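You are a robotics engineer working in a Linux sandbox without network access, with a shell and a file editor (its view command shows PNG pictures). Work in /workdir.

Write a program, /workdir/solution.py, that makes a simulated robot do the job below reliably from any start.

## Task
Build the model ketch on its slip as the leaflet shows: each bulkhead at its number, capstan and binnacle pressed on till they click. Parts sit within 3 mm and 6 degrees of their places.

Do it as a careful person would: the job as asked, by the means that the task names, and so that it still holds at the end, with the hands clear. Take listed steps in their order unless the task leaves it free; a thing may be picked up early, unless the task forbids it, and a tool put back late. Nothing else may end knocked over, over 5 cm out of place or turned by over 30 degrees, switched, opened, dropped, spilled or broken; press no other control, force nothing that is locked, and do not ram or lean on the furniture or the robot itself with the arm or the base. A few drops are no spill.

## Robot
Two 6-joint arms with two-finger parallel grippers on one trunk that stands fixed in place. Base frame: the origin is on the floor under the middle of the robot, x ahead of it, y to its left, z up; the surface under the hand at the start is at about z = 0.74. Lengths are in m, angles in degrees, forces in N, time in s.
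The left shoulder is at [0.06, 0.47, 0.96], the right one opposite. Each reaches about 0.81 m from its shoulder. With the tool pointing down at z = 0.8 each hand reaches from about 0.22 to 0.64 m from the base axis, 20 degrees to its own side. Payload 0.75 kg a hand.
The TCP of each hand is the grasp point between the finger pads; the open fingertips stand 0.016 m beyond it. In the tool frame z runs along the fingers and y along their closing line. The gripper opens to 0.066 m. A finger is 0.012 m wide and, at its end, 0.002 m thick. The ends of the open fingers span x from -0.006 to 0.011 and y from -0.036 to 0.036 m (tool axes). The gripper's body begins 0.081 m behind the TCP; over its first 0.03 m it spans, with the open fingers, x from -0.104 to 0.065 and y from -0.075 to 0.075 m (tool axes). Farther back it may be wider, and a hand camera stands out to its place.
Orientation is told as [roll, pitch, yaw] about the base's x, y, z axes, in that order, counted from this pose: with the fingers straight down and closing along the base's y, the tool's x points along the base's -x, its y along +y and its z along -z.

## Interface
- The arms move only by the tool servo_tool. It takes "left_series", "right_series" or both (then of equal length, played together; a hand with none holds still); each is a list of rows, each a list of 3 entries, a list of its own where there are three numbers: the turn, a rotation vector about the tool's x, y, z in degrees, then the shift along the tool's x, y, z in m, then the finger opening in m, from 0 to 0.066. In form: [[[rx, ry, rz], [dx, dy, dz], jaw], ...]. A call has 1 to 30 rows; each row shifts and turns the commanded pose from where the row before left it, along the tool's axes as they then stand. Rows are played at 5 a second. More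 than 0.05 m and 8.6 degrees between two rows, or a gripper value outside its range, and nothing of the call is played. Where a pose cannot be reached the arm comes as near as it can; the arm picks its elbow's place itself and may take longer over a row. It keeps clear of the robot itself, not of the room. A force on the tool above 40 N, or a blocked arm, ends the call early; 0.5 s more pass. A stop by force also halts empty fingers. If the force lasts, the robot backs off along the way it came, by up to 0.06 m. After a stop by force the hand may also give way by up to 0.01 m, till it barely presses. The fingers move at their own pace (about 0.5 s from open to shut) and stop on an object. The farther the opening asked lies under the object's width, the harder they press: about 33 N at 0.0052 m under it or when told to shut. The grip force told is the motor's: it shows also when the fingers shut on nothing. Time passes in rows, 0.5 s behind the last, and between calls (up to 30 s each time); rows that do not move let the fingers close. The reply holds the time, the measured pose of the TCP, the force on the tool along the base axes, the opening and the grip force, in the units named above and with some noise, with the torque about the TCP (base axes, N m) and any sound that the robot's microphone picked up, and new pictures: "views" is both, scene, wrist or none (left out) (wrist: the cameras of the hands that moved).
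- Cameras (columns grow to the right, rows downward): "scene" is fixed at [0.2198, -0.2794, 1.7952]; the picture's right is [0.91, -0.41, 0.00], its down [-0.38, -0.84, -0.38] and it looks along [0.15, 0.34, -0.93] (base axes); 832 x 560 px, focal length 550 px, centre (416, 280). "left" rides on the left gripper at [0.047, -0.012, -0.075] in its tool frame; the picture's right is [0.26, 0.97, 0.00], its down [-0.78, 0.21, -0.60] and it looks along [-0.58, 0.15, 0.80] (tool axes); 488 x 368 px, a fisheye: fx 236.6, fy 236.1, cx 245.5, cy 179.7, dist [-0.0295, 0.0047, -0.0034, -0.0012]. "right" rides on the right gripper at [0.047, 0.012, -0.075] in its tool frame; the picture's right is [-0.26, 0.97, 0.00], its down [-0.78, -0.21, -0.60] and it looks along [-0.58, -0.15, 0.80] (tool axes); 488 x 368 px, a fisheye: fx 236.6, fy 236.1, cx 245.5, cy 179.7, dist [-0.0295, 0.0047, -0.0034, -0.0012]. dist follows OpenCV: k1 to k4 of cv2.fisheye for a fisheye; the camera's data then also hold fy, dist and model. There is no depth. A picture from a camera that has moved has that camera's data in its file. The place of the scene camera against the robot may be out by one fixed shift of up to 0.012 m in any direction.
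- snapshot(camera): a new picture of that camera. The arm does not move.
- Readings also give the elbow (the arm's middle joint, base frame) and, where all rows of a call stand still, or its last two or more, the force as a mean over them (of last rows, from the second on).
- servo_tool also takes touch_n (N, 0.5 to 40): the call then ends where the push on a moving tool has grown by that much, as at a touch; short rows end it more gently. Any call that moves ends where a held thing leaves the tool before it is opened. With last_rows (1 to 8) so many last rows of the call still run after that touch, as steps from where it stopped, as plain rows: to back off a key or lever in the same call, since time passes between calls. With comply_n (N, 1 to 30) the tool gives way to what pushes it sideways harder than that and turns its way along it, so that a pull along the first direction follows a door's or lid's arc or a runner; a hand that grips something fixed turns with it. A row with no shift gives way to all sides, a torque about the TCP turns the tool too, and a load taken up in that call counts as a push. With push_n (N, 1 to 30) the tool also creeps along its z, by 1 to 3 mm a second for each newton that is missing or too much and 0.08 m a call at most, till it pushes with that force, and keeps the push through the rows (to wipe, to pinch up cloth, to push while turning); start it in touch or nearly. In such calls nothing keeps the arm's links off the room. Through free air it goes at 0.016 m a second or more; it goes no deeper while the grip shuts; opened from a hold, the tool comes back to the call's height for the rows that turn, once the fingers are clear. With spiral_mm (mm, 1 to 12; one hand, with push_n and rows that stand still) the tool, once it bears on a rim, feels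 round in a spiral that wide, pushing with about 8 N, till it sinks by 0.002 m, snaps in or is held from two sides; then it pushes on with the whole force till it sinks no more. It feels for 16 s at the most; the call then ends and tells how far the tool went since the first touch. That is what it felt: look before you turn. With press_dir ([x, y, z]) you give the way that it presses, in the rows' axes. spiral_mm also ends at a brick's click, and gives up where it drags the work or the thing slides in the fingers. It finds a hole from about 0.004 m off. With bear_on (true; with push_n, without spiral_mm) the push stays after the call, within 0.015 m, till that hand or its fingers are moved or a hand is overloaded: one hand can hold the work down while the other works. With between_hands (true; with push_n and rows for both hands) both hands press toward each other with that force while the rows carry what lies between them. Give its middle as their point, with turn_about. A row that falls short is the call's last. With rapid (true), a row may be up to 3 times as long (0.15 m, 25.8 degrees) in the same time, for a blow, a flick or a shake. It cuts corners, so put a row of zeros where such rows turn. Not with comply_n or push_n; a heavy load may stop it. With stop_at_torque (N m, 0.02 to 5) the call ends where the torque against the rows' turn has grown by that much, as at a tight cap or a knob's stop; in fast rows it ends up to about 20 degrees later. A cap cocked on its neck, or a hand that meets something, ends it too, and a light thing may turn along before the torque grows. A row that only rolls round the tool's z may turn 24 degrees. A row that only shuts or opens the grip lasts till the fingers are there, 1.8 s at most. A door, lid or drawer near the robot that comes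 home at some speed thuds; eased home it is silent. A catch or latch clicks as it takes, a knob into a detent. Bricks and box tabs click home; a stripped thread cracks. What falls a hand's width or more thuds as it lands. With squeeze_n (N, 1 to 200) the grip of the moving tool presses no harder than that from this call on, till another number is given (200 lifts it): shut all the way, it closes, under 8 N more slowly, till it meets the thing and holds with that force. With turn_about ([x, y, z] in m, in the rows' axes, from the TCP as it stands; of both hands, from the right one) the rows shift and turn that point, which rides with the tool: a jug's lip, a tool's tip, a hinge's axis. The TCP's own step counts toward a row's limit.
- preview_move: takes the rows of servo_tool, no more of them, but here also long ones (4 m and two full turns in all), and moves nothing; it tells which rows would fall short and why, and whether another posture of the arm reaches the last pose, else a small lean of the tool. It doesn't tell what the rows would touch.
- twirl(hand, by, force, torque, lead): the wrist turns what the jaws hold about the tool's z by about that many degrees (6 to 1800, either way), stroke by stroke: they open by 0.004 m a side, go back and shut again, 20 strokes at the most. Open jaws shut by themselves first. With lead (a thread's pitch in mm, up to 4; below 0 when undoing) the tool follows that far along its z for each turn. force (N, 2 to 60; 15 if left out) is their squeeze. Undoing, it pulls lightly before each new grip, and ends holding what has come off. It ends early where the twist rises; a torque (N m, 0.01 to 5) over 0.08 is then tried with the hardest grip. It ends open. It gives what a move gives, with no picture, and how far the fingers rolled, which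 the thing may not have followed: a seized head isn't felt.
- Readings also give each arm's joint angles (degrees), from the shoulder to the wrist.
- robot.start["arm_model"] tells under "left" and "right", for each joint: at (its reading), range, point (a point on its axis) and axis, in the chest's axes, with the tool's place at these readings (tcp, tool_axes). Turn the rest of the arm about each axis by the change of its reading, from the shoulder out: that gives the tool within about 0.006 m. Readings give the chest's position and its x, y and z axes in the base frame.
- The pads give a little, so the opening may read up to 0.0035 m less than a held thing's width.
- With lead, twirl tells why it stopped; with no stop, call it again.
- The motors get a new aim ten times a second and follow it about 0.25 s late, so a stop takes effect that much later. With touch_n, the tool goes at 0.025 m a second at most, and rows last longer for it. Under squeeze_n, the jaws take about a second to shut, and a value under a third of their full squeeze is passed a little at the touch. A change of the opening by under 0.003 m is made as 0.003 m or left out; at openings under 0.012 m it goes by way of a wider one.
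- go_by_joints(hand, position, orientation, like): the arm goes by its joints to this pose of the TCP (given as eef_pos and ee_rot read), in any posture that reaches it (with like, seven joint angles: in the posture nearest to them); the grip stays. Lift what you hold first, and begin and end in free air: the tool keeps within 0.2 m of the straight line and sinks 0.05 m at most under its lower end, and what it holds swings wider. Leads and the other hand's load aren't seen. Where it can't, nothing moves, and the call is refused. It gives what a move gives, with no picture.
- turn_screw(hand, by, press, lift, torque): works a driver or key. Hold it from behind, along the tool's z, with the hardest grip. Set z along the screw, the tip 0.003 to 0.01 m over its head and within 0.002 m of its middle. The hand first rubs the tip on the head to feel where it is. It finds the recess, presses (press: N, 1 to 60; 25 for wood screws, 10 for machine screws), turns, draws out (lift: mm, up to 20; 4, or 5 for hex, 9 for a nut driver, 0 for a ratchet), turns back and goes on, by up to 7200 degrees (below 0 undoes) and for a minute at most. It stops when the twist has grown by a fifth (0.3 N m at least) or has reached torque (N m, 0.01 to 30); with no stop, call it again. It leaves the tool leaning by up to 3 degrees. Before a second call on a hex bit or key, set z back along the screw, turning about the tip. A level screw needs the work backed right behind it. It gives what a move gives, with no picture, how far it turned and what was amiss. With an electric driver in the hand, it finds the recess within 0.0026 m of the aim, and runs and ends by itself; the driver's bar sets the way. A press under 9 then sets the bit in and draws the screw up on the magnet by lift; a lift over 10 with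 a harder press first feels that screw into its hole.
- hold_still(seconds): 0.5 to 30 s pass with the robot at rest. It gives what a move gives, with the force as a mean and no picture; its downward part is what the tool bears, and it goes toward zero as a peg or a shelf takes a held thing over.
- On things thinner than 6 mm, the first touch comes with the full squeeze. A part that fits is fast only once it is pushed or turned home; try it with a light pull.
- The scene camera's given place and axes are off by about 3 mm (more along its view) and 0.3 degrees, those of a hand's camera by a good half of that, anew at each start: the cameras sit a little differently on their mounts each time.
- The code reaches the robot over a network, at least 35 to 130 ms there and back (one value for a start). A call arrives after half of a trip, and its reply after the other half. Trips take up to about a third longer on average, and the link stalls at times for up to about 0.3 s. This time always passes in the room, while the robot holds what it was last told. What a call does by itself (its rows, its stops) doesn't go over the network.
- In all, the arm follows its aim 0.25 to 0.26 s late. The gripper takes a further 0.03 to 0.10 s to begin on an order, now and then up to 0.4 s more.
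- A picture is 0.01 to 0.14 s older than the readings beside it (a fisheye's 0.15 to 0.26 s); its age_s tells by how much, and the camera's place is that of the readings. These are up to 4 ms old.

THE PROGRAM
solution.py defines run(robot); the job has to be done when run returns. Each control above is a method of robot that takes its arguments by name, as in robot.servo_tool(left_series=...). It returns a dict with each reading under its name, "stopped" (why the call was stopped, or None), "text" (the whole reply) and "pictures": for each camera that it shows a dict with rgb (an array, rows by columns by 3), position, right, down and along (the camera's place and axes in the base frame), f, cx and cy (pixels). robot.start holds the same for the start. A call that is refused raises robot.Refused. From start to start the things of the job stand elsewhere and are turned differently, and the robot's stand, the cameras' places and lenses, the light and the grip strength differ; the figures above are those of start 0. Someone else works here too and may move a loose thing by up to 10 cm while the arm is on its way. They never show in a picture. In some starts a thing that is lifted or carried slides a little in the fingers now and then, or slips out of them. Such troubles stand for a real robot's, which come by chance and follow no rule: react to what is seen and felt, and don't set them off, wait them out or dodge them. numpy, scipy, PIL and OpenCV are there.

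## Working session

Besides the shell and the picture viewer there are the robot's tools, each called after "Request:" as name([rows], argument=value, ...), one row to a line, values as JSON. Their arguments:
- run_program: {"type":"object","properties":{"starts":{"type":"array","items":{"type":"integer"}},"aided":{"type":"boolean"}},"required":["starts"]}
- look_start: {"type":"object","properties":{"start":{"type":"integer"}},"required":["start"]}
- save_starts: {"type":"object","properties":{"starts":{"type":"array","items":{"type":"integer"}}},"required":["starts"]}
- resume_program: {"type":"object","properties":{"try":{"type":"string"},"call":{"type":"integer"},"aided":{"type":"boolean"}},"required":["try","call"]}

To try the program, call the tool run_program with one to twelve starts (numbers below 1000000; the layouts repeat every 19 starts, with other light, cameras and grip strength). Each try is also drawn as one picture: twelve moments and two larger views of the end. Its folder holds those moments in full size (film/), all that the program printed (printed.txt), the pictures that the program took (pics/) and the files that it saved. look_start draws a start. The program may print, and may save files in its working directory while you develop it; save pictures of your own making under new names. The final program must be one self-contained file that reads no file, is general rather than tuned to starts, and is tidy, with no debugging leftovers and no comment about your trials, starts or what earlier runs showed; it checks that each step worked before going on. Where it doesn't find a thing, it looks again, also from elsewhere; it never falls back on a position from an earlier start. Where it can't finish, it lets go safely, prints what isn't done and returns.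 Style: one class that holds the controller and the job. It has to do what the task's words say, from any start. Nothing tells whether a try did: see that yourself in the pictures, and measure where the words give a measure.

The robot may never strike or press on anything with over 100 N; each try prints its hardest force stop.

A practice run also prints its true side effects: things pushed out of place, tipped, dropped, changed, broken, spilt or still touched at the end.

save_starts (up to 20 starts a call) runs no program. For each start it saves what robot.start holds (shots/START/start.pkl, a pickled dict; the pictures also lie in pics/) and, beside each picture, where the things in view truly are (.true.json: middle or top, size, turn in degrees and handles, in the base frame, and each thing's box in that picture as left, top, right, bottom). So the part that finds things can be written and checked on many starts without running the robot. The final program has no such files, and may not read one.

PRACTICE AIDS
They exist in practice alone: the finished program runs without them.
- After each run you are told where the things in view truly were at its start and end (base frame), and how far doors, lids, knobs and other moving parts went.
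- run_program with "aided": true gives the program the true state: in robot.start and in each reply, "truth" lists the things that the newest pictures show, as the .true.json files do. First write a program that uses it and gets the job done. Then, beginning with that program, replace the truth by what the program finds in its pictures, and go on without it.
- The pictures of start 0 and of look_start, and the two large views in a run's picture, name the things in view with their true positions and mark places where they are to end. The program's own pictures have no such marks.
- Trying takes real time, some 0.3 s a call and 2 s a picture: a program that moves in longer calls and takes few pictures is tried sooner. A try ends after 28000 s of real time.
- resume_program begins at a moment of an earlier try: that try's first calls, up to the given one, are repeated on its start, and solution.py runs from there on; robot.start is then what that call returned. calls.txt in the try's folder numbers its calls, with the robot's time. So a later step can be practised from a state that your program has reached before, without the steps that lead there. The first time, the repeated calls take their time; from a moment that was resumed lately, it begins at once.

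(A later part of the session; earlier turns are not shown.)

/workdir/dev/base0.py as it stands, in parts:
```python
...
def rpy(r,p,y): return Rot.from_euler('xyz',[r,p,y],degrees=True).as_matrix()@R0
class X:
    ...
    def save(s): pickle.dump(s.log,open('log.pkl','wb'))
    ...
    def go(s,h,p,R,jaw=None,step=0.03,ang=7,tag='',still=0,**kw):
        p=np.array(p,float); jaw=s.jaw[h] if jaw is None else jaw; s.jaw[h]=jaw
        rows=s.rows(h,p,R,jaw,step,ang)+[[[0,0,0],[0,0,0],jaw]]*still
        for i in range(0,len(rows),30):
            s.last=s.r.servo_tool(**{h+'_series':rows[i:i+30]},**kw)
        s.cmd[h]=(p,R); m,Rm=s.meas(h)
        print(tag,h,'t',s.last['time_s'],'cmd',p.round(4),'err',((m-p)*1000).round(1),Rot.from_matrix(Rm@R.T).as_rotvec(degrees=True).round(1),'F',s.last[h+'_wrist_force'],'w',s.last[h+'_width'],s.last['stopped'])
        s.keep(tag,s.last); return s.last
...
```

```bash
cd /workdir; ls runs/002_start0 runs/002_start0/* | head -80; head -c 4500 runs/002_start0/printed.txt; cat runs/002_start0/calls.txt | head; python3 -c "
import pickle
L=pickle.load(open('runs/002_start0/log.pkl','rb'))
for t,r,c in L[3:7]: print(t,r['text'][:900]);print()
"
```

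```text
runs/002_start0/calls.txt
runs/002_start0/film.png
runs/002_start0/log.pkl
runs/002_start0/printed.txt
runs/002_start0/solution.py

runs/002_start0:
calls.txt
film
film.png
log.pkl
pics
printed.txt
solution.py

runs/002_start0/film:
00_0s.png
01_6s.png
02_12s.png
03_17s.png
04_23s.png
05_30s.png
06_30s.png
07_35s.png
08_41s.png
09_47s.png
10_50s.png
11_50s.png

runs/002_start0/pics:
000_left.json
000_left.png
000_right.json
000_right.png
000_scene.json
000_scene.png
002_right.json
002_right.png
004_left.json
004_left.png
007_left.json
007_left.png
009_left.json
009_left.png
011_left.json
011_left.png
014_left.json
014_left.png
017_left.json
017_left.png
021_left.json
021_left.png
025_left.json
025_left.png
029_left.json
029_left.png
033_right.json
033_right.png
035_right.json
035_right.png
037_right.json
037_right.png
040_right.json
040_right.png
042_right.json
042_right.png
046_right.json
046_right.png
048_scene.json
048_scene.png
/workdir/runs/002_start0 ['Refused', 'start']
 right t 2.2 cmd [ 0.33 -0.25  0.95] err [-0.7  3.2 -4.2] [-0.2  1.   0.3] F [8.4, 8.9, -0.2] w 0.066 None
time_s: 2.2
left_eef_pos: [0.4516, 0.3382, 1.0183]
left_ee_rot: [0.3, 0.7, -0.1]
left_wrist_force: [-3.9, 1.5, -1.5]
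left_wrist_torque: [-0.06, -0.25, -0.04]
left_width: 0.066
left_grasp_force: 0.1
left_joint angles: [18.7, 11.3, 0.0, 83.4, -0.1, 86.2, 18.5]
left_elbow: [0.171, 0.4331, 1.2429]
right_eef_pos: [0.3293, -0.2468, 0.9458]
right_ee_rot: [-0.2, 1.0, 0.3]
right_wrist_force: [8.4, 8.9, -0.2]
right_wrist_torque: [-0.18, 0.15, 0.0]
right_width: 0.066
right_grasp_force: 0.2
right_joint angles: [39.4, 2.8, 0.0, 109.0, 0.5, 69.2, 38.8]
right_elbow: [0.117, -0.423, 1.257]
right joints allow a turn about the tool's z of: [130.0, -210.0]
chest position: [0.0, 0.0001, 0.96]
chest axes: [[1.0, 0.0, 0.0], [0.0, 1.0, 0.0], [0.0, 0.0, 1.0]]
dict_keys(['stopped', 'text', 'time_s', 'left_eef_pos', 'left_ee_rot', 'left_wrist_force', 'left_wrist_torque', 'left_width', 'left_grasp_force', 'left_joint angles', 'left_elbow', 'right_eef_pos', 'right_ee_rot', 'right_wrist_force', 'right_wrist_torque', 'right_width', 'right_grasp_force', 'right_joint angles', 'right_elbow', "right joints allow a turn about the tool's z of", 'chest position', 'chest axes', 'truth', 'pictures'])
taken
dict_keys(['stopped', 'text', 'taken', 'truth', 'pictures'])
[{'name': 'keel building slip', 'centre': [0.552, 0.097, 0.791], 'size': [0.38, 0.1, 0.102], 'yaw': -87.0, 'tilt': 0, 'foot_top_z': [0.74, 0.842]}, {'name': 'bulkhead', 'centre': [0.426, 0.439, 0.773], 'size': [0.006, 0.05, 0.05], 'yaw': -2.0, 'tilt': 0, 'foot_top_z': [0.748, 0.798]}, {'name': 'bulkhead', 'centre': [0.558, 0.435, 0.773], 'size': [0.006, 0.08, 0.05], 'yaw': -2.0, 'tilt': 0, 'foot_top_z': [0.748, 0.798]}, {'name': 'bulkhead', 'centre': [0.338, 0.442, 0.773], 'size': [0.006, 0.098, 0.05], 'yaw': -2.0, 'tilt': 0, 'foot_top_z': [0.748, 0.798]}, {'name': 'bulkhead', 'centre': [0.602, 0.433, 0.773], 'size': [0.006, 0.106, 0.05], 'yaw': -2.0, 'tilt': 0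, 'foot_top_z': [0.748, 0.798]}, {'name': 'bulkhead', 'centre': [0.47, 0.438, 0.773], 'size': [0.006, 0.102, 0.05], 'yaw': -2.0, 'tilt': 0, 'foot_top_z': [0.748, 0.798]}, {'name': 'bulkhead', 'centre': [0.382, 0.44, 0.773], 'size': [0.006, 0.09, 0.05], 'yaw': -2.0, 'tilt': 0, 'foot_top_z': [0.748, 0.798]}, {'name': 'bulkhead', 'centre': [0.514, 0.436, 0.773], 'size': [0.006, 0.07, 0.05], 'yaw': -2.0, 'tilt': 0, 'foot_top_z': [0.748, 0.798]}, {'name': 'ship deck', 'centre': [0.453, -0.192, 0.76], 'size': [0.304, 0.106, 0.024], 'yaw': 0.0, 'tilt': 0, 'foot_top_z': [0.748, 0.772]}, {'name': 'ship cabin', 'centre': [0.274, -0.288, 0.758], 'size': [0.045, 0.041, 0.026], 'yaw': -47.0, 'tilt': 11, 'foot_top_z': [0.74, 0.777]}, {'name': 'dinghy', 'centre': [0.629, -0.266, 0.753], 'size': [0.047, 0.025, 0.016], 'yaw': -90.0, 'tilt': 25, 'foot_top_z': [0.74, 0.766]}, {'name': 'short mast', 'centre': [0.54, -0.308, 0.816], 'size': [0.017, 0.017, 0.136], 'yaw': -90.0, 'tilt': 0, 'foot_top_z': [0.748, 0.884]}, {'name': 'tall mast', 'centre': [0.59, -0.308, 0.841], 'size': [0.017, 0.017, 0.186], 'yaw': -90.0, 'tilt': 0, 'foot_top_z': [0.748, 0.934]}, {'name': 'capstan', 'centre': [0.437, -0.324, 0.761], 'size': [0.022, 0.022, 0.026], 'yaw': -90.0, 'tilt': 0, 'foot_top_z': [0.748, 0.774]}, {'name': 'binnacle', 'centre': [0.485, -0.292, 0.764], 'size': [0.018, 0.018, 0.032], 'yaw': -90.0, 'tilt': 0, 'foot_top_z': [0.748, 0.78]}, {'name': 'ship fittings board', 'centre': [0.455, -0.24, 0.755], 'size': [0.22, 0.33, 0.03], 'yaw': -90.0, 'tilt': 0, 'foot_top_z': [0.74, 0.77]}]
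 left t 4.9 cmd [0.58 0.18 0.93] err [0.2 1.2 2.6] [-0.1  0.  -0. ] F [-21.4, 11.8, -4.8] w 0.066 None
 left t 6.1 cmd [0.58 0.03 0.93] err [  1.3 122.3  -1.2] [0.1 0.3 0. ] F [-8.5, 5.5, -0.4] w 0.066 None
 left t 7.8 cmd [0.53  0.    0.865] err [ -1.8 124.3 -18.4] [1.4 1.  0.1] F [23.4, -16.7, -1.7] w 0.066 None
 left t 9.7 cmd [0.53  0.1   0.865] err [ -3.5 123.6 -17. ] [1.  1.2 0.2] F [16.3, -9.5, -2.1] w 0.066 None
 left t 11.5 cmd [0.53  0.2   0.865] err [ -1.9 121.4 -12.9] [0.5 1.2 0.1] F [15.7, -5.8, -2.0] w 0.066 None
 left t 13.2 cmd [0.45 0.1  0.9 ] err [  1.1 120.8 -11.5] [0.6 0.6 0.1] F [11.9, -7.2, -3.0] w 0.066 None
 left t 15.2 cmd [0.5  0.1  0.83] err [  2.6 119.8   7.8] [ 0.  -0.8  0.1] F [1.6, -2.3, 4.6] w 0.066 None
 left t 16.9 cmd [0.45 0.1  0.9 ] err [ -5.  122.7 -12.8] [ 1.   0.8 -0.2] F [-1.2, 1.1, -6.3] w 0.01 2.2 s servo_tool
2 2.3 s snapshot
3 4.9 s servo_tool
4 5.0 s snapshot
5 6.1 s servo_tool
6 6.2 s snapshot
7 7.8 s servo_tool
8 7.8 s snapshot
9 9.7 s servo_tool
10 9.7 s snapshot
 time_s: 4.9
left_eef_pos: [0.5802, 0.1812, 0.9326]
left_ee_rot: [-0.1, -10.0, 0.0]
left_wrist_force: [-21.4, 11.8, -4.8]
left_mean force: [-18.58, 11.41, -4.39]
left_wrist_torque: [-0.2, -0.21, -0.07]
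left_width: 0.066
left_grasp_force: 0.0
left_joint angles: [30.7, 48.9, 0.0, 37.9, -5.0, 84.5, 30.8]
left_elbow: [0.2879, 0.3351, 1.1119]
right_eef_pos: [0.3291, -0.2477, 0.9452]
right_ee_rot: [-0.2, 0.9, 0.2]
right_wrist_force: [8.3, 7.6, 0.2]
right_mean force: [8.66, 7.69, -0.09]
right_wrist_torque: [-0.09, 0.21, -0.01]
right_width: 0.066
right_grasp_force: 0.0
right_joint angles: [39.3, 2.7, 0.0, 109.2, 0.5, 68.9, 38.8]
right_elbow: [0.117, -0.423, 1.257]
left joints allow a turn about the tool's z of: [200.0, -140.0]
chest position: [0.0, 0.0001, 0.96]
chest axes: [[1.0, 0.0, 0.0], [0.0, 1.0, 0.0], [0.0, 0.0, 1.0]]

leaf:left taken

 time_s: 6.1
left_eef_pos: [0.5813, 0.1523, 0.9288]
left_ee_rot: [0.1, -9.7, 0.0]
left_wrist_force: [-8.5, 5.5, -0.4]
left_wrist_torque: [-0.17, -0.13, -0.05]
left_width: 0.066
left_grasp_force: 0.0
left_joint angles: [33.1, 60.8, 0.0, 15.5, -5.4, 95.7, 32.2]
left_elbow: [0.3042, 0.3112, 1.0551]
left hand out of reach, approached as far as the arm can: row 2 (row 2: the arm is stretched; short by 0.031 m and 0.0 degrees)
right_eef_pos: [0.3291, -0.2479, 0.9452]
right_ee_rot: [-0.2, 0.9, 0.2]
right_wrist_force: [7.3, 7.0, 0.7]
right_wrist_torque: [-0.09, 0.19, -0.03]
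right_width: 0.066
right_grasp_force: 0.1
right_joint angles: [39.3, 2.7, 0.0, 109.3, 0.5, 68.9, 38.8]
right_elbow: [0.117, -0.423, 1.257]
left joints allow a turn about the tool's z of: [200.0, -140.0]
chest position: [0.0, 0.0001, 0.96]
chest axes: [[1.0, 0.0, 0.0], [0.0, 1.0, 0.0], [0.0, 0.0, 1.0]]

leaf:left taken
```

```bash
cd /workdir; cat > dev/mont.py <<'EOF'
import sys,cv2,numpy as np
def mont(ims,cols,scale=1.0,labels=None):
    ims=[cv2.resize(i,None,fx=scale,fy=scale,interpolation=cv2.INTER_CUBIC if scale>1 else cv2.INTER_AREA) for i in ims]
    h=max(i.shape[0] for i in ims); w=max(i.shape[1] for i in ims)
    rows=(len(ims)+cols-1)//cols
    out=np.zeros((rows*h,cols*w,3),np.uint8)
    for k,i in enumerate(ims):
        i=i.copy()
        if labels: cv2.putText(i,str(labels[k]),(4,16),0,0.5,(0,255,255),1,cv2.LINE_AA)
        out[k//cols*h:k//cols*h+i.shape[0],k%cols*w:k%cols*w+i.shape[1]]=i
    return out
if __name__=='__main__':
    out,cols,scale=sys.argv[1],int(sys.argv[2]),float(sys.argv[3])
    cv2.imwrite(out,mont([cv2.imread(f) for f in sys.argv[4:]],cols,scale,[f.split('/')[-1] for f in sys.argv[4:]]))
EOF
P=runs/002_start0/pics; python3 dev/mont.py v/a.png 2 1.8 $P/004_left.png $P/007_left.png $P/014_left.png $P/017_left.png;  python3 dev/mont.py v/b.png 2 1.8 $P/033_right.png $P/035_right.png $P/037_right.png $P/040_right.png
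```

```text
(no output)
```

View /workdir/v/a.png

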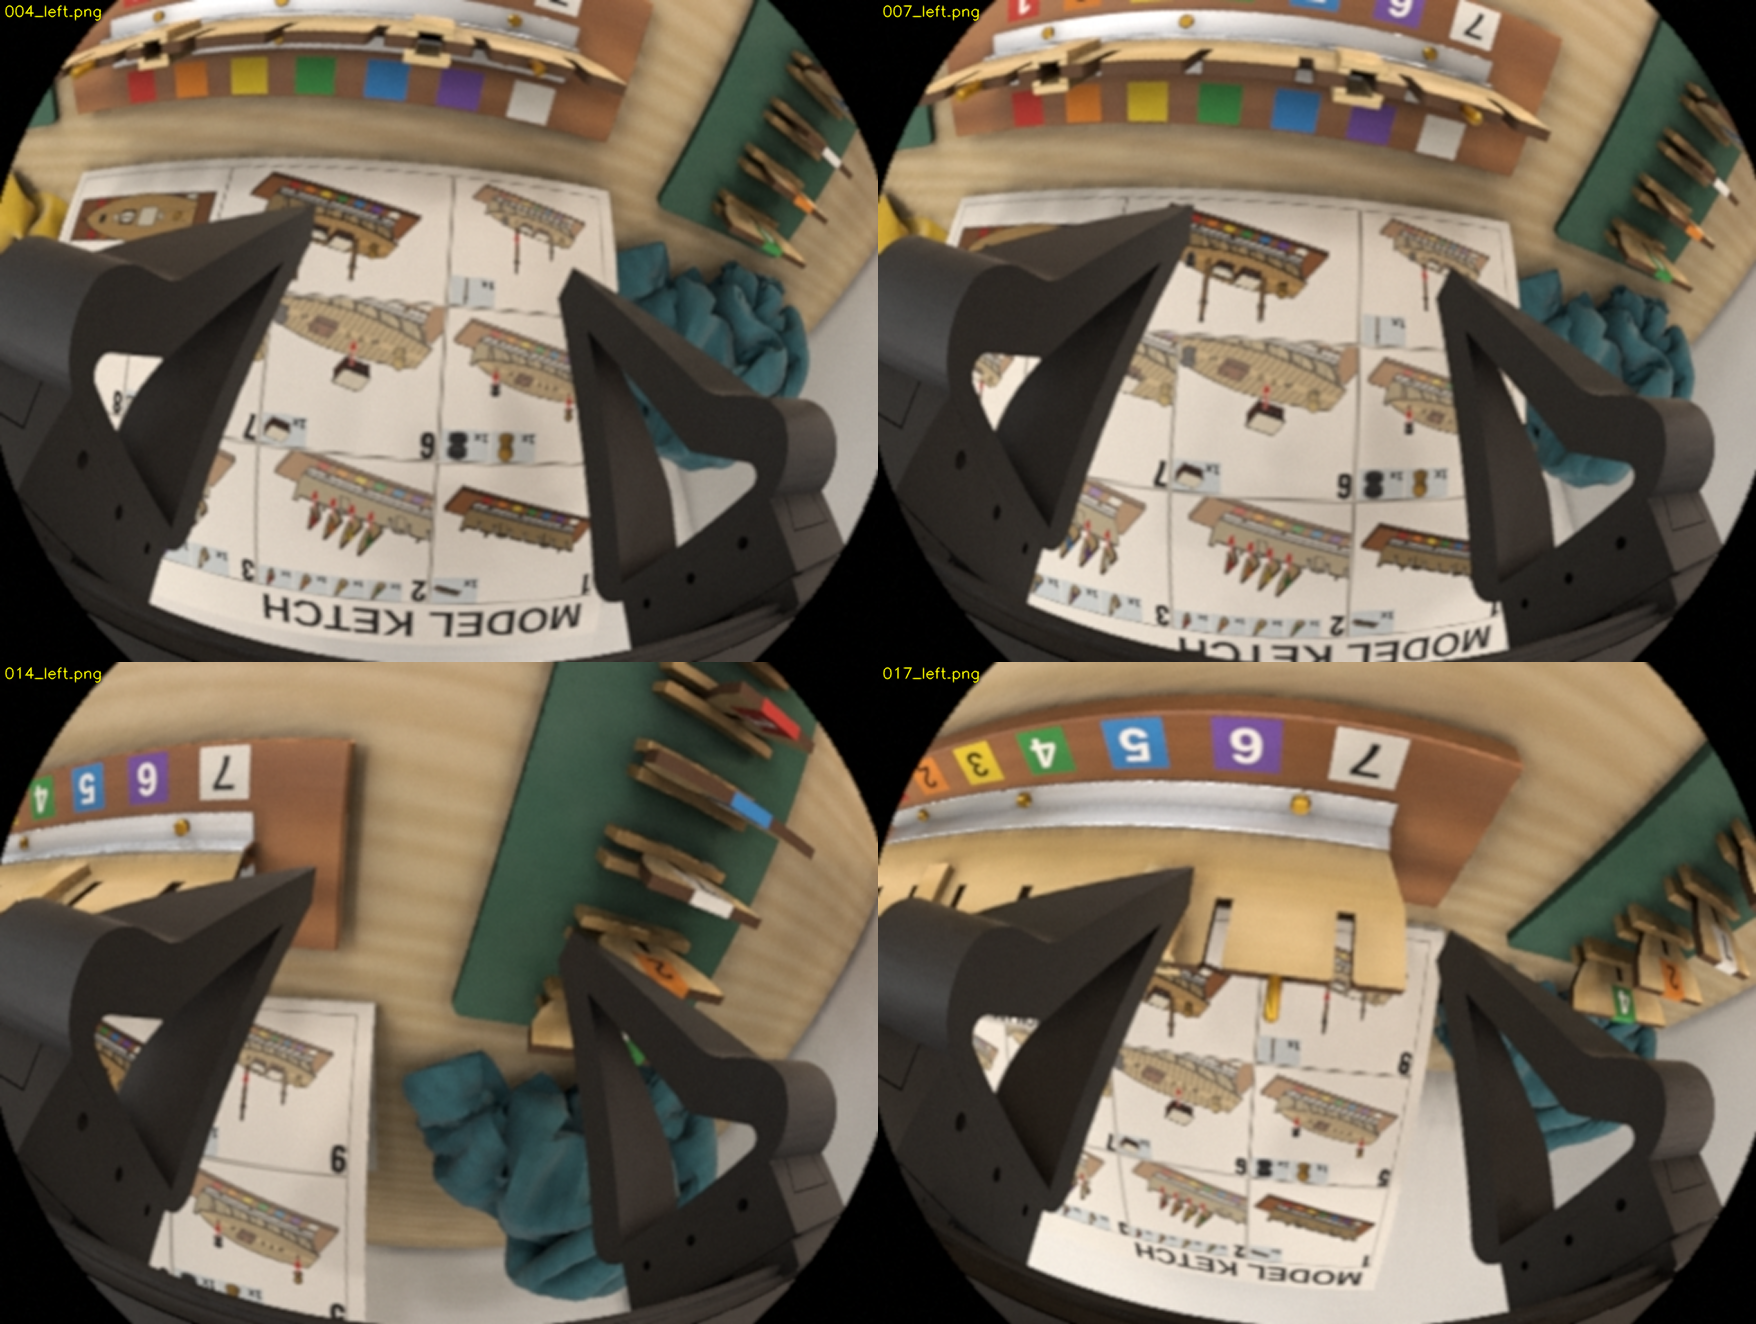

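View /workdir/v/b.png

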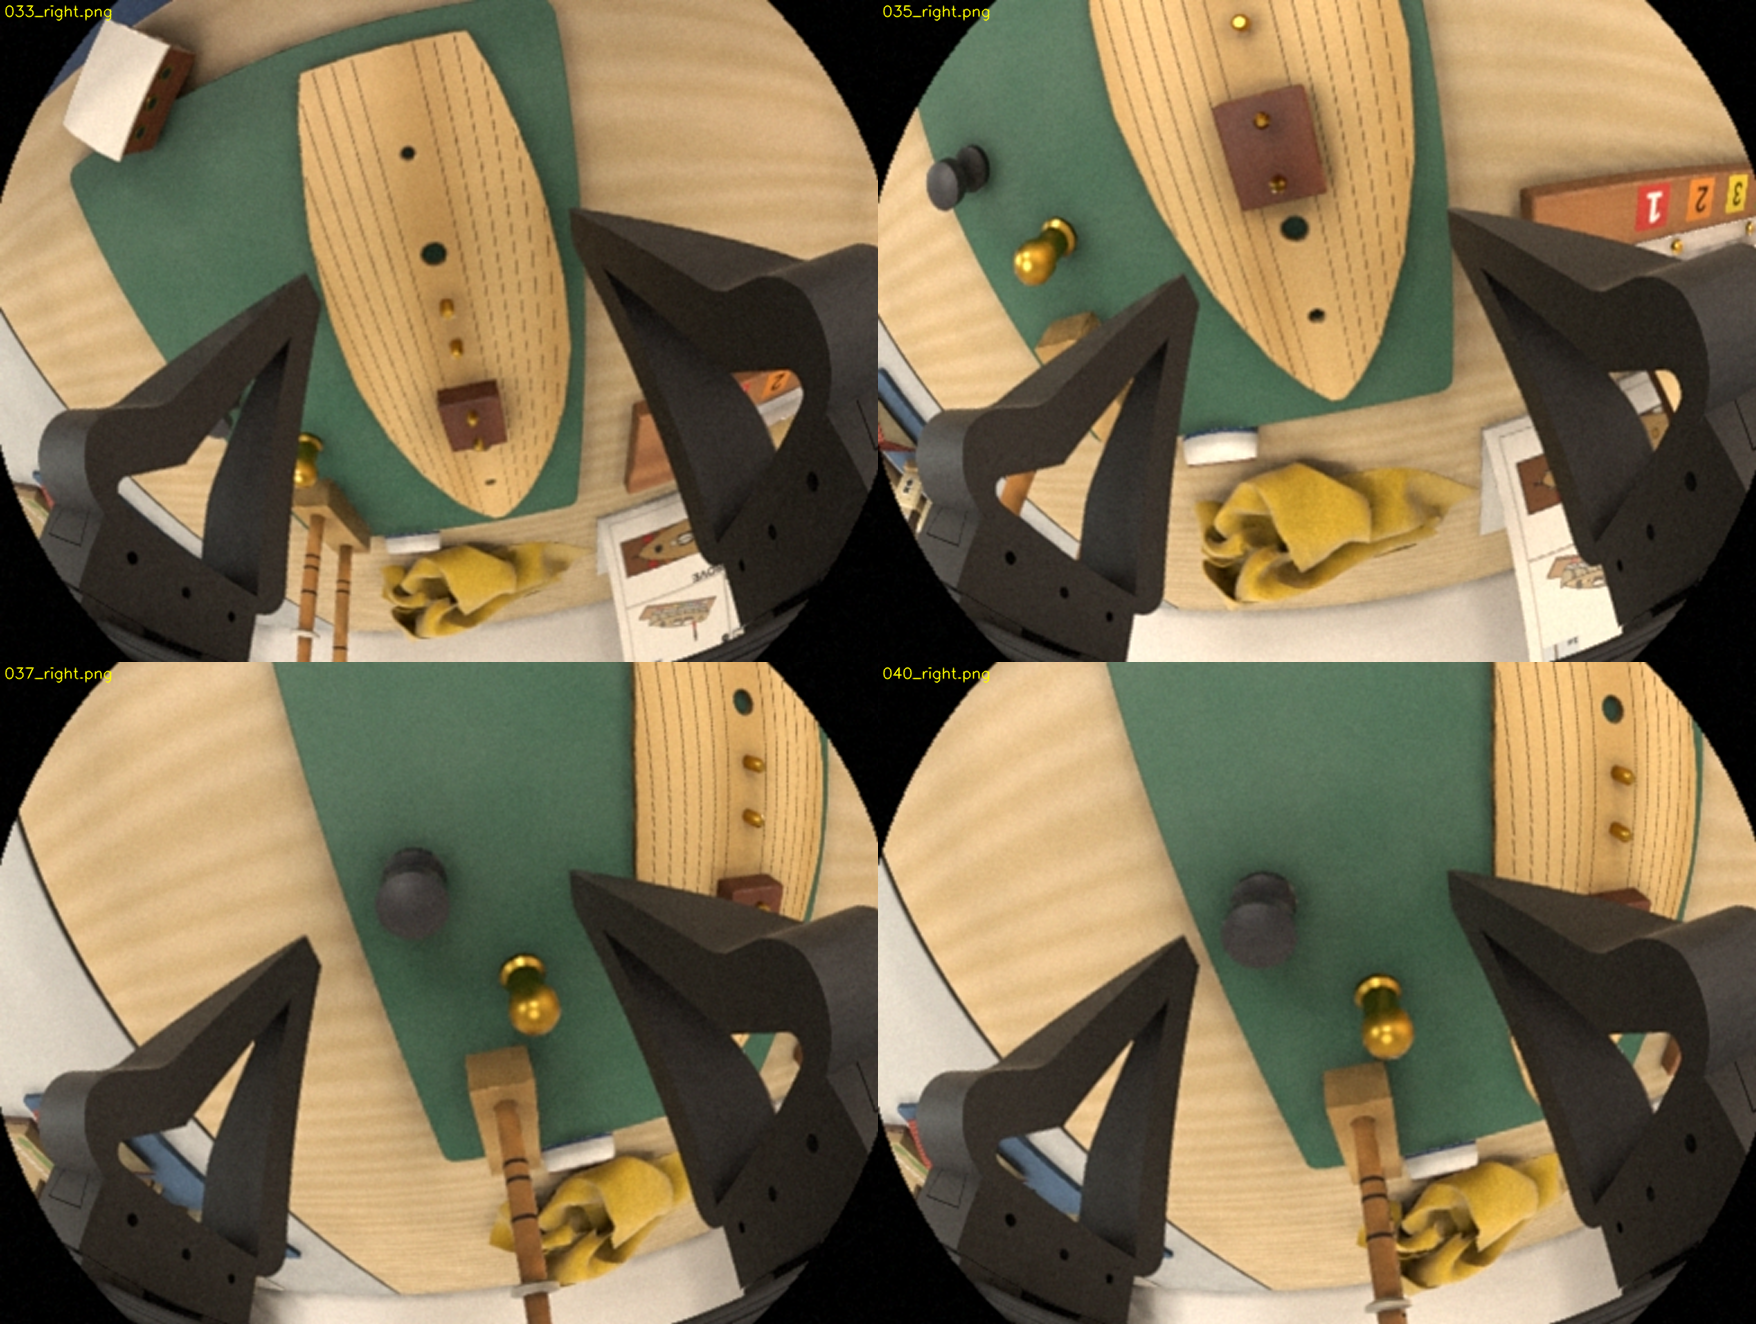

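Request:
save_starts(starts=[19,20,21,24,38,43,62,1005])

```text
shots/19: start.pkl, pics/000_scene.true.json, pics/000_right.true.json, pics/000_left.true.json
shots/20: start.pkl, pics/000_scene.true.json, pics/000_right.true.json, pics/000_left.true.json
shots/21: start.pkl, pics/000_scene.true.json, pics/000_right.true.json, pics/000_left.true.json
shots/24: start.pkl, pics/000_scene.true.json, pics/000_right.true.json, pics/000_left.true.json
shots/38: start.pkl, pics/000_scene.true.json, pics/000_right.true.json, pics/000_left.true.json
shots/43: start.pkl, pics/000_scene.true.json, pics/000_right.true.json, pics/000_left.true.json
shots/62: start.pkl, pics/000_scene.true.json, pics/000_right.true.json, pics/000_left.true.json
shots/1005: start.pkl, pics/000_scene.true.json, pics/000_right.true.json, pics/000_left.true.json
```

```bash
cd /workdir; python3 -c "
import pickle,json,numpy as np
for s in [0,19,38,1,20,2,21,5,24,43,62,1005,17]:
    t=json.load(open(f'shots/{s}/pics/000_scene.true.json'))['things']
    d=pickle.load(open(f'shots/{s}/start.pkl','rb'))
    p=d['pictures']
    print(s,s%19,d['left_eef_pos'],p['scene']['position'],p['scene']['f'],p['left']['f'],p['left']['cx'],p['left']['cy'],p['left']['dist'],p['right']['f'],p['left']['rgb'].shape)
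    print('     ',[(x['name'][:6],x['centre'][:2],x['yaw']) for x in t if x['name'] in('keel building slip','capstan','ship deck')])
for s in range(19):
    t=json.load(open(f'shots/{s}/pics/000_scene.true.json'))['things']
    print(s,[(x['centre'][:2],x['yaw'],x['tilt'],x['size'][1]) for x in t if x['name']=='bulkhead' and x['size'][1] in(0.106,0.098)])
"
```

```text
0 0 [0.4519, 0.338, 1.0181] [ 0.2198 -0.2794  1.7952] 549.8 236.6 245.5 179.7 [-0.0295  0.0047 -0.0034 -0.0012] 236.6 (368, 488, 3)
      [('keel b', [0.552, 0.097], -87.0), ('ship d', [0.453, -0.192], 0.0), ('capsta', [0.437, -0.324], -90.0)]
19 0 [0.3411, 0.2418, 1.0468] [ 0.035  -0.882   1.7413] 769.3 236.6 245.5 179.7 [-0.0295  0.0047 -0.0034 -0.0012] 236.6 (368, 488, 3)
      [('keel b', [0.552, 0.097], -87.0), ('ship d', [0.453, -0.192], 0.0), ('capsta', [0.437, -0.324], -90.0)]
38 0 [0.3122, 0.1679, 1.0996] [0.1452 0.0373 1.8524] 568.1 236.6 245.5 179.7 [-0.0295  0.0047 -0.0034 -0.0012] 236.6 (368, 488, 3)
      [('keel b', [0.552, 0.097], -87.0), ('ship d', [0.453, -0.192], 0.0), ('capsta', [0.437, -0.324], -90.0)]
1 1 [0.3264, 0.1371, 0.9987] [-0.0177  0.1816  2.1851] 769.3 236.6 245.5 179.7 [-0.0295  0.0047 -0.0034 -0.0012] 236.6 (368, 488, 3)
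      [('keel b', [0.515, 0.043], -96.0), ('ship d', [0.46, -0.234], 2.0), ('capsta', [0.499, -0.365], -122.0)]
20 1 [0.311, 0.1705, 1.1002] [-0.0497  0.2397  2.1664] 745.8 236.6 245.5 179.7 [-0.0295  0.0047 -0.0034 -0.0012] 236.6 (368, 488, 3)
      [('keel b', [0.515, 0.043], -96.0), ('ship d', [0.46, -0.234], 2.0), ('capsta', [0.499, -0.365], -122.0)]
2 2 [0.2608, 0.1277, 1.0945] [ 0.1992 -0.2861  1.8077] 544.7 236.6 245.5 179.7 [-0.0295  0.0047 -0.0034 -0.0012] 236.6 (368, 488, 3)
      [('keel b', [0.475, 0.065], 102.0), ('ship d', [0.453, -0.242], 0.0), ('capsta', [0.452, -0.433], -5.0)]
21 2 [0.3617, 0.2114, 1.062] [ 0.1517 -0.2356  1.8117] 604.3 236.6 245.5 179.7 [-0.0295  0.0047 -0.0034 -0.0012] 236.6 (368, 488, 3)
      [('keel b', [0.475, 0.065], 102.0), ('ship d', [0.453, -0.242], 0.0), ('capsta', [0.452, -0.433], -5.0)]
5 5 [0.3786, 0.1781, 0.9728] [0.2234 0.0877 1.8609] 684.8 236.6 245.5 179.7 [-0.0295  0.0047 -0.0034 -0.0012] 236.6 (368, 488, 3)
      [('keel b', [0.614, 0.097], -91.0), ('ship d', [0.556, -0.186], -1.0), ('capsta', [0.557, -0.369], 1.0)]
24 5 [0.361, 0.2122, 1.0337] [0.1306 0.0394 2.1987] 769.3 236.6 245.5 179.7 [-0.0295  0.0047 -0.0034 -0.0012] 236.6 (368, 488, 3)
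      [('keel b', [0.614, 0.097], -91.0), ('ship d', [0.556, -0.186], -1.0), ('capsta', [0.557, -0.369], 1.0)]
43 5 [0.4055, 0.2899, 1.0366] [ 0.3    -0.2976  1.8056] 602.7 236.6 245.5 179.7 [-0.0295  0.0047 -0.0034 -0.0012] 236.6 (368, 488, 3)
      [('keel b', [0.614, 0.097], -91.0), ('ship d', [0.556, -0.186], -1.0), ('capsta', [0.557, -0.369], 1.0)]
62 5 [0.3052, 0.1809, 1.0752] [0.2532 0.1012 1.8671] 592.1 236.6 245.5 179.7 [-0.0295  0.0047 -0.0034 -0.0012] 236.6 (368, 488, 3)
      [('keel b', [0.614, 0.097], -91.0), ('ship d', [0.556, -0.186], -1.0), ('capsta', [0.557, -0.369], 1.0)]
1005 17 [0.3594, 0.2138, 1.0367] [-0.0163  0.3533  2.1514] 769.3 236.6 245.5 179.7 [-0.0295  0.0047 -0.0034 -0.0012] 236.6 (368, 488, 3)
      [('keel b', [0.483, 0.041], -83.0), ('ship d', [0.453, -0.242], 0.0), ('capsta', [0.438, -0.327], -34.0)]
17 17 [0.4351, 0.2491, 0.9947] [0.1839 0.3071 1.8392] 562.9 236.6 245.5 179.7 [-0.0295  0.0047 -0.0034 -0.0012] 236.6 (368, 488, 3)
      [('keel b', [0.483, 0.041], -83.0), ('ship d', [0.453, -0.242], 0.0), ('capsta', [0.438, -0.327], -34.0)]
0 [([0.338, 0.442], -2.0, 0, 0.098), ([0.602, 0.433], -2.0, 0, 0.106)]
1 [([0.336, 0.39], 0.0, 0, 0.098), ([0.6, 0.388], 0.0, 0, 0.106)]
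2 [([0.322, 0.369], -2.0, 0, 0.098), ([0.586, 0.358], -2.0, 0, 0.106)]
3 [([0.34, 0.421], -11.0, 0, 0.098), ([0.599, 0.37], -11.0, 0, 0.106)]
4 [([0.328, 0.419], -4.0, 0, 0.098), ([0.591, 0.401], -4.0, 0, 0.106)]
5 [([0.429, 0.418], 7.0, 0, 0.098), ([0.691, 0.452], 7.0, 0, 0.106)]
6 [([0.354, 0.375], 0.0, 0, 0.098), ([0.618, 0.375], 0.0, 0, 0.106)]
7 [([0.287, 0.434], 4.0, 0, 0.098), ([0.551, 0.453], 4.0, 0, 0.106)]
8 [([0.325, 0.436], 5.0, 0, 0.098), ([0.588, 0.457], 5.0, 0, 0.106)]
9 [([0.32, 0.382], 6.0, 0, 0.098), ([0.583, 0.408], 6.0, 0, 0.106)]
10 [([0.401, 0.423], 2.0, 0, 0.098), ([0.665, 0.434], 2.0, 0, 0.106)]
11 [([0.34, 0.392], -7.0, 0, 0.098), ([0.601, 0.36], -7.0, 0, 0.106)]
12 [([0.335, 0.384], -4.0, 0, 0.098), ([0.599, 0.364], -4.0, 0, 0.106)]
13 [([0.382, 0.409], 9.0, 0, 0.098), ([0.642, 0.45], 9.0, 0, 0.106)]
14 [([0.339, 0.363], 0.0, 0, 0.098), ([0.603, 0.361], 0.0, 0, 0.106)]
15 [([0.271, 0.449], -7.0, 0, 0.098), ([0.533, 0.416], -7.0, 0, 0.106)]
16 [([0.37, 0.446], -5.0, 0, 0.098), ([0.634, 0.424], -5.0, 0, 0.106)]
17 [([0.341, 0.395], 4.0, 0, 0.098), ([0.604, 0.413], 4.0, 0, 0.106)]
18 [([0.289, 0.404], -4.0, 0, 0.098), ([0.553, 0.386], -4.0, 0, 0.106)]
```

```bash
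cd /workdir; cat > dev/kin0.py <<'EOF'
import pickle,numpy as np
from scipy.spatial.transform import Rotation as Rot
np.set_printoptions(precision=4,suppress=True,linewidth=150)
for s in (0,1,5):
  d=pickle.load(open(f'shots/{s}/start.pkl','rb'))
  for h in('left','right'):
    m=d['arm_model'][h]
    P=np.array(m['point']);A=np.array(m['axis']);q=np.radians(m['at']);tcp=np.array(m['tcp']);T=np.array(m['tool_axes']).T
    # unwind to zero
    for j in range(7):
        if j==2: continue
        R=Rot.from_rotvec(-A[j]/np.linalg.norm(A[j])*q[j]).as_matrix();o=P[j].copy()
        P[j+1:]=(P[j+1:]-o)@R.T+o;A[j+1:]=A[j+1:]@R.T;tcp=R@(tcp-o)+o;T=R@T
    print(s,h);print(np.hstack([P,A]));print(tcp,T.T.ravel())
EOF
python3 dev/kin0.py | head -40
cat > dev/e2.py <<'EOF'
def run(robot):
    x=X(robot)
    x.go('right',[0.3,-0.45,1.0],rpy(0,0,0))
    p=np.array([0.42,0.10,0.90]);R=rpy(0,0,0)
    x.go('left',p,R)
    for i in range(3): x.go('left',p,R,still=4,tag='still')
    for ax in (2,0,1):
        for d in [1]*10+[-1]*20+[1]*10:
            p=p.copy();p[ax]+=0.002*d
            x.go('left',p,R,tag=f'ax{ax}')
    x.save()
EOF
cat dev/base0.py dev/e2.py > solution.py
```

```text
0 left
[[ 0.06    0.47   -0.048   0.      0.     -1.    ]
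 [ 0.06    0.47   -0.     -0.      1.      0.    ]
 [ 0.06    0.47   -0.      0.      0.      0.    ]
 [ 0.1196  0.47    0.3    -0.      1.      0.    ]
 [ 0.1196  0.47    0.5    -0.      0.0001 -1.    ]
 [ 0.1196  0.47    0.6    -0.0001  1.      0.0001]
 [ 0.1196  0.47    0.7047 -0.      0.     -1.    ]]
[0.1196 0.4699 0.7997] [ 1.     -0.0007  0.0008  0.0008  1.     -0.     -0.0008 -0.      1.    ]
0 right
[[ 0.06   -0.47   -0.0481  0.      0.      1.    ]
 [ 0.06   -0.47    0.      0.      1.      0.    ]
 [ 0.06   -0.47    0.      0.      0.      0.    ]
 [ 0.1196 -0.47    0.3     0.      1.     -0.    ]
 [ 0.1196 -0.47    0.5     0.0001 -0.      1.    ]
 [ 0.1196 -0.47    0.5999 -0.      1.      0.0001]
 [ 0.1196 -0.47    0.7046  0.0002 -0.0001  1.    ]]
[ 0.1195 -0.47    0.7996] [ 1.      0.0007  0.0006 -0.0007  1.      0.     -0.0006 -0.0001  1.    ]
1 left
[[ 0.06    0.47   -0.048   0.      0.     -1.    ]
 [ 0.06    0.47   -0.      0.0001  1.      0.    ]
 [ 0.06    0.47   -0.      0.      0.      0.    ]
 [ 0.1195  0.47    0.3     0.0001  1.     -0.    ]
 [ 0.1195  0.47    0.4999  0.0001  0.     -1.    ]
 [ 0.1195  0.47    0.6     0.0001  1.     -0.    ]
 [ 0.1195  0.4701  0.7047  0.0002  0.     -1.    ]]
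[0.1195 0.47   0.7997] [ 1.     -0.0009  0.001   0.0009  1.     -0.     -0.001  -0.      1.    ]
1 right
[[ 0.06   -0.47   -0.0481  0.      0.      1.    ]
 [ 0.06   -0.47   -0.      0.      1.      0.    ]
 [ 0.06   -0.47   -0.      0.      0.      0.    ]
 [ 0.1196 -0.4701  0.3     0.      1.     -0.    ]
 [ 0.1196 -0.47    0.4999 -0.      0.      1.    ]
 [ 0.1195 -0.47    0.5999 -0.0001  1.     -0.    ]
 [ 0.1194 -0.47    0.7047 -0.0001 -0.      1.    ]]
[ 0.1193 -0.47    0.7997] [ 1.      0.0009  0.0009 -0.0008  1.      0.     -0.0009 -0.      1.    ]
5 left
[[ 0.06    0.47   -0.048   0.      0.     -1.    ]
 [ 0.06    0.47    0.      0.      1.      0.    ]
 [ 0.06    0.47    0.      0.      0.      0.    ]
```

Request:
run_program(starts=[0,19])

```text
start 0: the program ran to its end; ended at 105 s after 125 calls; force stops 0; side effects: none; picture: runs/004_start0/film.png
truly, at the start (base frame, m): keel building slip middle [0.552, 0.097, 0.791], turned -87.0 degrees; bulkhead middle [0.426, 0.439, 0.773], turned -2.0 degrees; bulkhead middle [0.558, 0.435, 0.773], turned -2.0 degrees; bulkhead middle [0.338, 0.442, 0.773], turned -2.0 degrees; bulkhead middle [0.602, 0.433, 0.773], turned -2.0 degrees; bulkhead middle [0.47, 0.438, 0.773], turned -2.0 degrees; bulkhead middle [0.382, 0.44, 0.773], turned -2.0 degrees; bulkhead middle [0.514, 0.436, 0.773], turned -2.0 degrees; ship deck middle [0.453, -0.192, 0.76], turned 0.0 degrees; ship cabin middle [0.274, -0.288, 0.758], turned -47.0 degrees; dinghy middle [0.629, -0.266, 0.753], turned -90.0 degrees; short mast middle [0.54, -0.308, 0.816], turned -90.0 degrees; tall mast middle [0.59, -0.308, 0.841], turned -90.0 degrees; capstan middle [0.437, -0.324, 0.761], turned -90.0 degrees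; binnacle middle [0.485, -0.292, 0.764], turned -90.0 degrees; bulkhead board middle [0.47, 0.438, 0.75], turned -92.0 degrees
truly, at the end (base frame, m): keel building slip middle [0.552, 0.097, 0.791], turned -87.0 degrees; bulkhead middle [0.426, 0.439, 0.773], turned -2.0 degrees; bulkhead middle [0.558, 0.435, 0.773], turned -2.0 degrees; bulkhead middle [0.338, 0.442, 0.773], turned -2.0 degrees; bulkhead middle [0.602, 0.433, 0.773], turned -2.0 degrees; bulkhead middle [0.47, 0.438, 0.773], turned -2.0 degrees; bulkhead middle [0.382, 0.44, 0.773], turned -2.0 degrees; bulkhead middle [0.514, 0.436, 0.773], turned -2.0 degrees; ship deck middle [0.453, -0.192, 0.76], turned 0.0 degrees; ship cabin middle [0.274, -0.288, 0.758], turned -47.0 degrees; dinghy middle [0.629, -0.266, 0.753], turned -90.0 degrees; short mast middle [0.54, -0.308, 0.816], turned -90.0 degrees; tall mast middle [0.59, -0.308, 0.841], turned -90.0 degrees; capstan middle [0.437, -0.324, 0.761], turned -90.0 degrees; binnacle middle [0.485, -0.292, 0.764], turned -90.0 degrees; ketch leaflet middle [0.745, 0.111, 0.873], turned -84.0 degrees
] err [0.9 1.9 1.8] [ 0.3 -0.4 -0.1] F [-11.1, 11.6, -2.0] w 0.066 None
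ax1 left t 88.8 cmd [0.42  0.102 0.9  ] err [1.3 1.9 1.7] [ 0.3 -0.4 -0.1] F [-11.1, 11.1, -1.6] w 0.066 None
ax1 left t 89.6 cmd [0.42 0.1  0.9 ] err [1.3 2.2 1.3] [ 0.3 -0.3  0. ] F [-11.5, 11.9, -1.5] w 0.066 None
ax1 left t 90.4 cmd [0.42  0.098 0.9  ] err [0.8 2.4 1.1] [ 0.3 -0.3  0. ] F [-11.7, 12.5, -1.4] w 0.066 None
ax1 left t 91.2 cmd [0.42  0.096 0.9  ] err [0.8 2.2 1.5] [ 0.3 -0.4  0. ] F [-12.0, 12.4, -2.4] w 0.066 None
ax1 left t 92.0 cmd [0.42  0.094 0.9  ] err [1.3 2.4 1.1] [ 0.3 -0.4  0. ] F [-11.2, 12.2, -2.3] w 0.066 None
ax1 left t 92.8 cmd [0.42  0.092 0.9  ] err [0.6 2.6 0.8] [ 0.3 -0.4  0. ] F [-11.9, 13.3, -2.1] w 0.066 None
ax1 left t 93.6 cmd [0.42 0.09 0.9 ] err [1.2 2.7 1. ] [ 0.3 -0.4  0. ] F [-11.8, 12.2, -2.1] w 0.066 None
ax1 left t 94.3 cmd [0.42  0.088 0.9  ] err [0.2 1.9 0.5] [ 0.3 -0.4 -0.1] F [-12.2, 13.2, -1.6] w 0.066 None
ax1 left t 95.1 cmd [0.42  0.086 0.9  ] err [0.  2.8 0.8] [ 0.3 -0.4 -0.1] F [-12.4, 13.2, -2.4] w 0.066 None
ax1 left t 95.9 cmd [0.42  0.084 0.9  ] err [0.3 2.4 1.2] [ 0.3 -0.4 -0.1] F [-11.5, 12.4, -3.3] w 0.066 None
ax1 left t 96.7 cmd [0.42  0.082 0.9  ] err [0.4 2.  1.1] [ 0.3 -0.3 -0.1] F [-12.8, 13.9, -1.2] w 0.066 None
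ax1 left t 97.5 cmd [0.42 0.08 0.9 ] err [0.8 1.7 1.5] [ 0.3 -0.3 -0.1] F [-11.9, 13.7, -2.6] w 0.066 None
ax1 left t 98.3 cmd [0.42  0.082 0.9  ] err [ 0.9 -0.4  1.4] [ 0.3 -0.4 -0.1] F [2.8, -3.8, 3.6] w 0.066 None
ax1 left t 99.1 cmd [0.42  0.084 0.9  ] err [ 0.2 -0.5 -2.2] [ 0.5 -0.1  0. ] F [6.0, -5.8, 3.4] w 0.066 None
ax1 left t 99.9 cmd [0.42  0.086 0.9  ] err [ 0.4 -1.1 -3.8] [0.7 0.  0.1] F [6.7, -7.7, 1.9] w 0.066 None
ax1 left t 100.7 cmd [0.42  0.088 0.9  ] err [-0.3 -0.8 -7.7] [ 1.   0.3 -0. ] F [8.2, -9.7, 1.9] w 0.066 None
ax1 left t 101.5 cmd [0.42 0.09 0.9 ] err [ -0.6  -0.3 -10.6] [ 1.2  0.5 -0. ] F [9.9, -11.5, 1.2] w 0.066 None
ax1 left t 102.3 cmd [0.42  0.092 0.9  ] err [ -0.9   0.4 -14.1] [1.5 0.8 0.1] F [11.8, -14.2, -0.5] w 0.066 None
ax1 left t 103.1 cmd [0.42  0.094 0.9  ] err [ -0.9   0.4 -15.5] [1.6 0.9 0.1] F [12.9, -14.9, -1.0] w 0.066 None
ax1 left t 103.8 cmd [0.42  0.096 0.9  ] err [ -1.1   0.9 -15.3] [1.6 0.9 0.1] F [12.3, -14.5, -0.3] w 0.066 None
ax1 left t 104.6 cmd [0.42  0.098 0.9  ] err [ -0.6   0.7 -15.3] [1.6 0.9 0.1] F [12.5, -13.8, -0.7] w 0.066 None
ax1 left t 105.4 cmd [0.42 0.1  0.9 ] err [ -0.3   0.5 -15.1] [1.6 0.9 0.1] F [13.7, -13.7, -0.5] w 0.066 None

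start 19: the program crashed; ended at 0 s after 1 calls; force stops 0; side effects: none; picture: runs/004_start19/film.png
truly, at the start (base frame, m): keel building slip middle [0.552, 0.097, 0.791], turned -87.0 degrees; bulkhead middle [0.426, 0.439, 0.773], turned -2.0 degrees; bulkhead middle [0.558, 0.435, 0.773], turned -2.0 degrees; bulkhead middle [0.338, 0.442, 0.773], turned -2.0 degrees; bulkhead middle [0.602, 0.433, 0.773], turned -2.0 degrees; bulkhead middle [0.47, 0.438, 0.773], turned -2.0 degrees; bulkhead middle [0.382, 0.44, 0.773], turned -2.0 degrees; bulkhead middle [0.514, 0.436, 0.773], turned -2.0 degrees; ship deck middle [0.453, -0.192, 0.76], turned 0.0 degrees; ship cabin middle [0.274, -0.288, 0.758], turned -47.0 degrees; dinghy middle [0.629, -0.266, 0.753], turned -90.0 degrees; short mast middle [0.54, -0.308, 0.816], turned -90.0 degrees; tall mast middle [0.59, -0.308, 0.841], turned -90.0 degrees; capstan middle [0.437, -0.324, 0.761], turned -90.0 degrees; binnacle middle [0.485, -0.292, 0.764], turned -90.0 degrees; ship fittings board middle [0.455, -0.24, 0.755], turned -90.0 degrees
truly, at the end (base frame, m): keel building slip middle [0.552, 0.097, 0.791], turned -87.0 degrees; bulkhead middle [0.426, 0.439, 0.773], turned -2.0 degrees; bulkhead middle [0.558, 0.435, 0.773], turned -2.0 degrees; bulkhead middle [0.338, 0.442, 0.773], turned -2.0 degrees; bulkhead middle [0.602, 0.433, 0.773], turned -2.0 degrees; bulkhead middle [0.47, 0.438, 0.773], turned -2.0 degrees; bulkhead middle [0.382, 0.44, 0.773], turned -2.0 degrees; bulkhead middle [0.514, 0.436, 0.773], turned -2.0 degrees; ship deck middle [0.453, -0.192, 0.76], turned 0.0 degrees; ship cabin middle [0.274, -0.288, 0.758], turned -47.0 degrees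; dinghy middle [0.629, -0.266, 0.753], turned -90.0 degrees; short mast middle [0.54, -0.308, 0.816], turned -90.0 degrees; tall mast middle [0.59, -0.308, 0.841], turned -90.0 degrees; capstan middle [0.437, -0.324, 0.761], turned -90.0 degrees; binnacle middle [0.485, -0.292, 0.764], turned -90.0 degrees; ship fittings board middle [0.455, -0.24, 0.755], turned -90.0 degrees
Traceback (most recent call last):
  File "solution.py", line 34, in run
    x.go('right',[0.3,-0.45,1.0],rpy(0,0,0))
    ~~~~^^^^^^^^^^^^^^^^^^^^^^^^^^^^^^^^^^^^
  File "solution.py", line 26, in go
    s.last=s.r.servo_tool(**{h+'_series':rows[i:i+30]},**kw)
           ~~~~~~~~~~~~~~^^^^^^^^^^^^^^^^^^^^^^^^^^^^^^^^^^^
Refused: 0.0661 is not a number from 0 to 0.066
```

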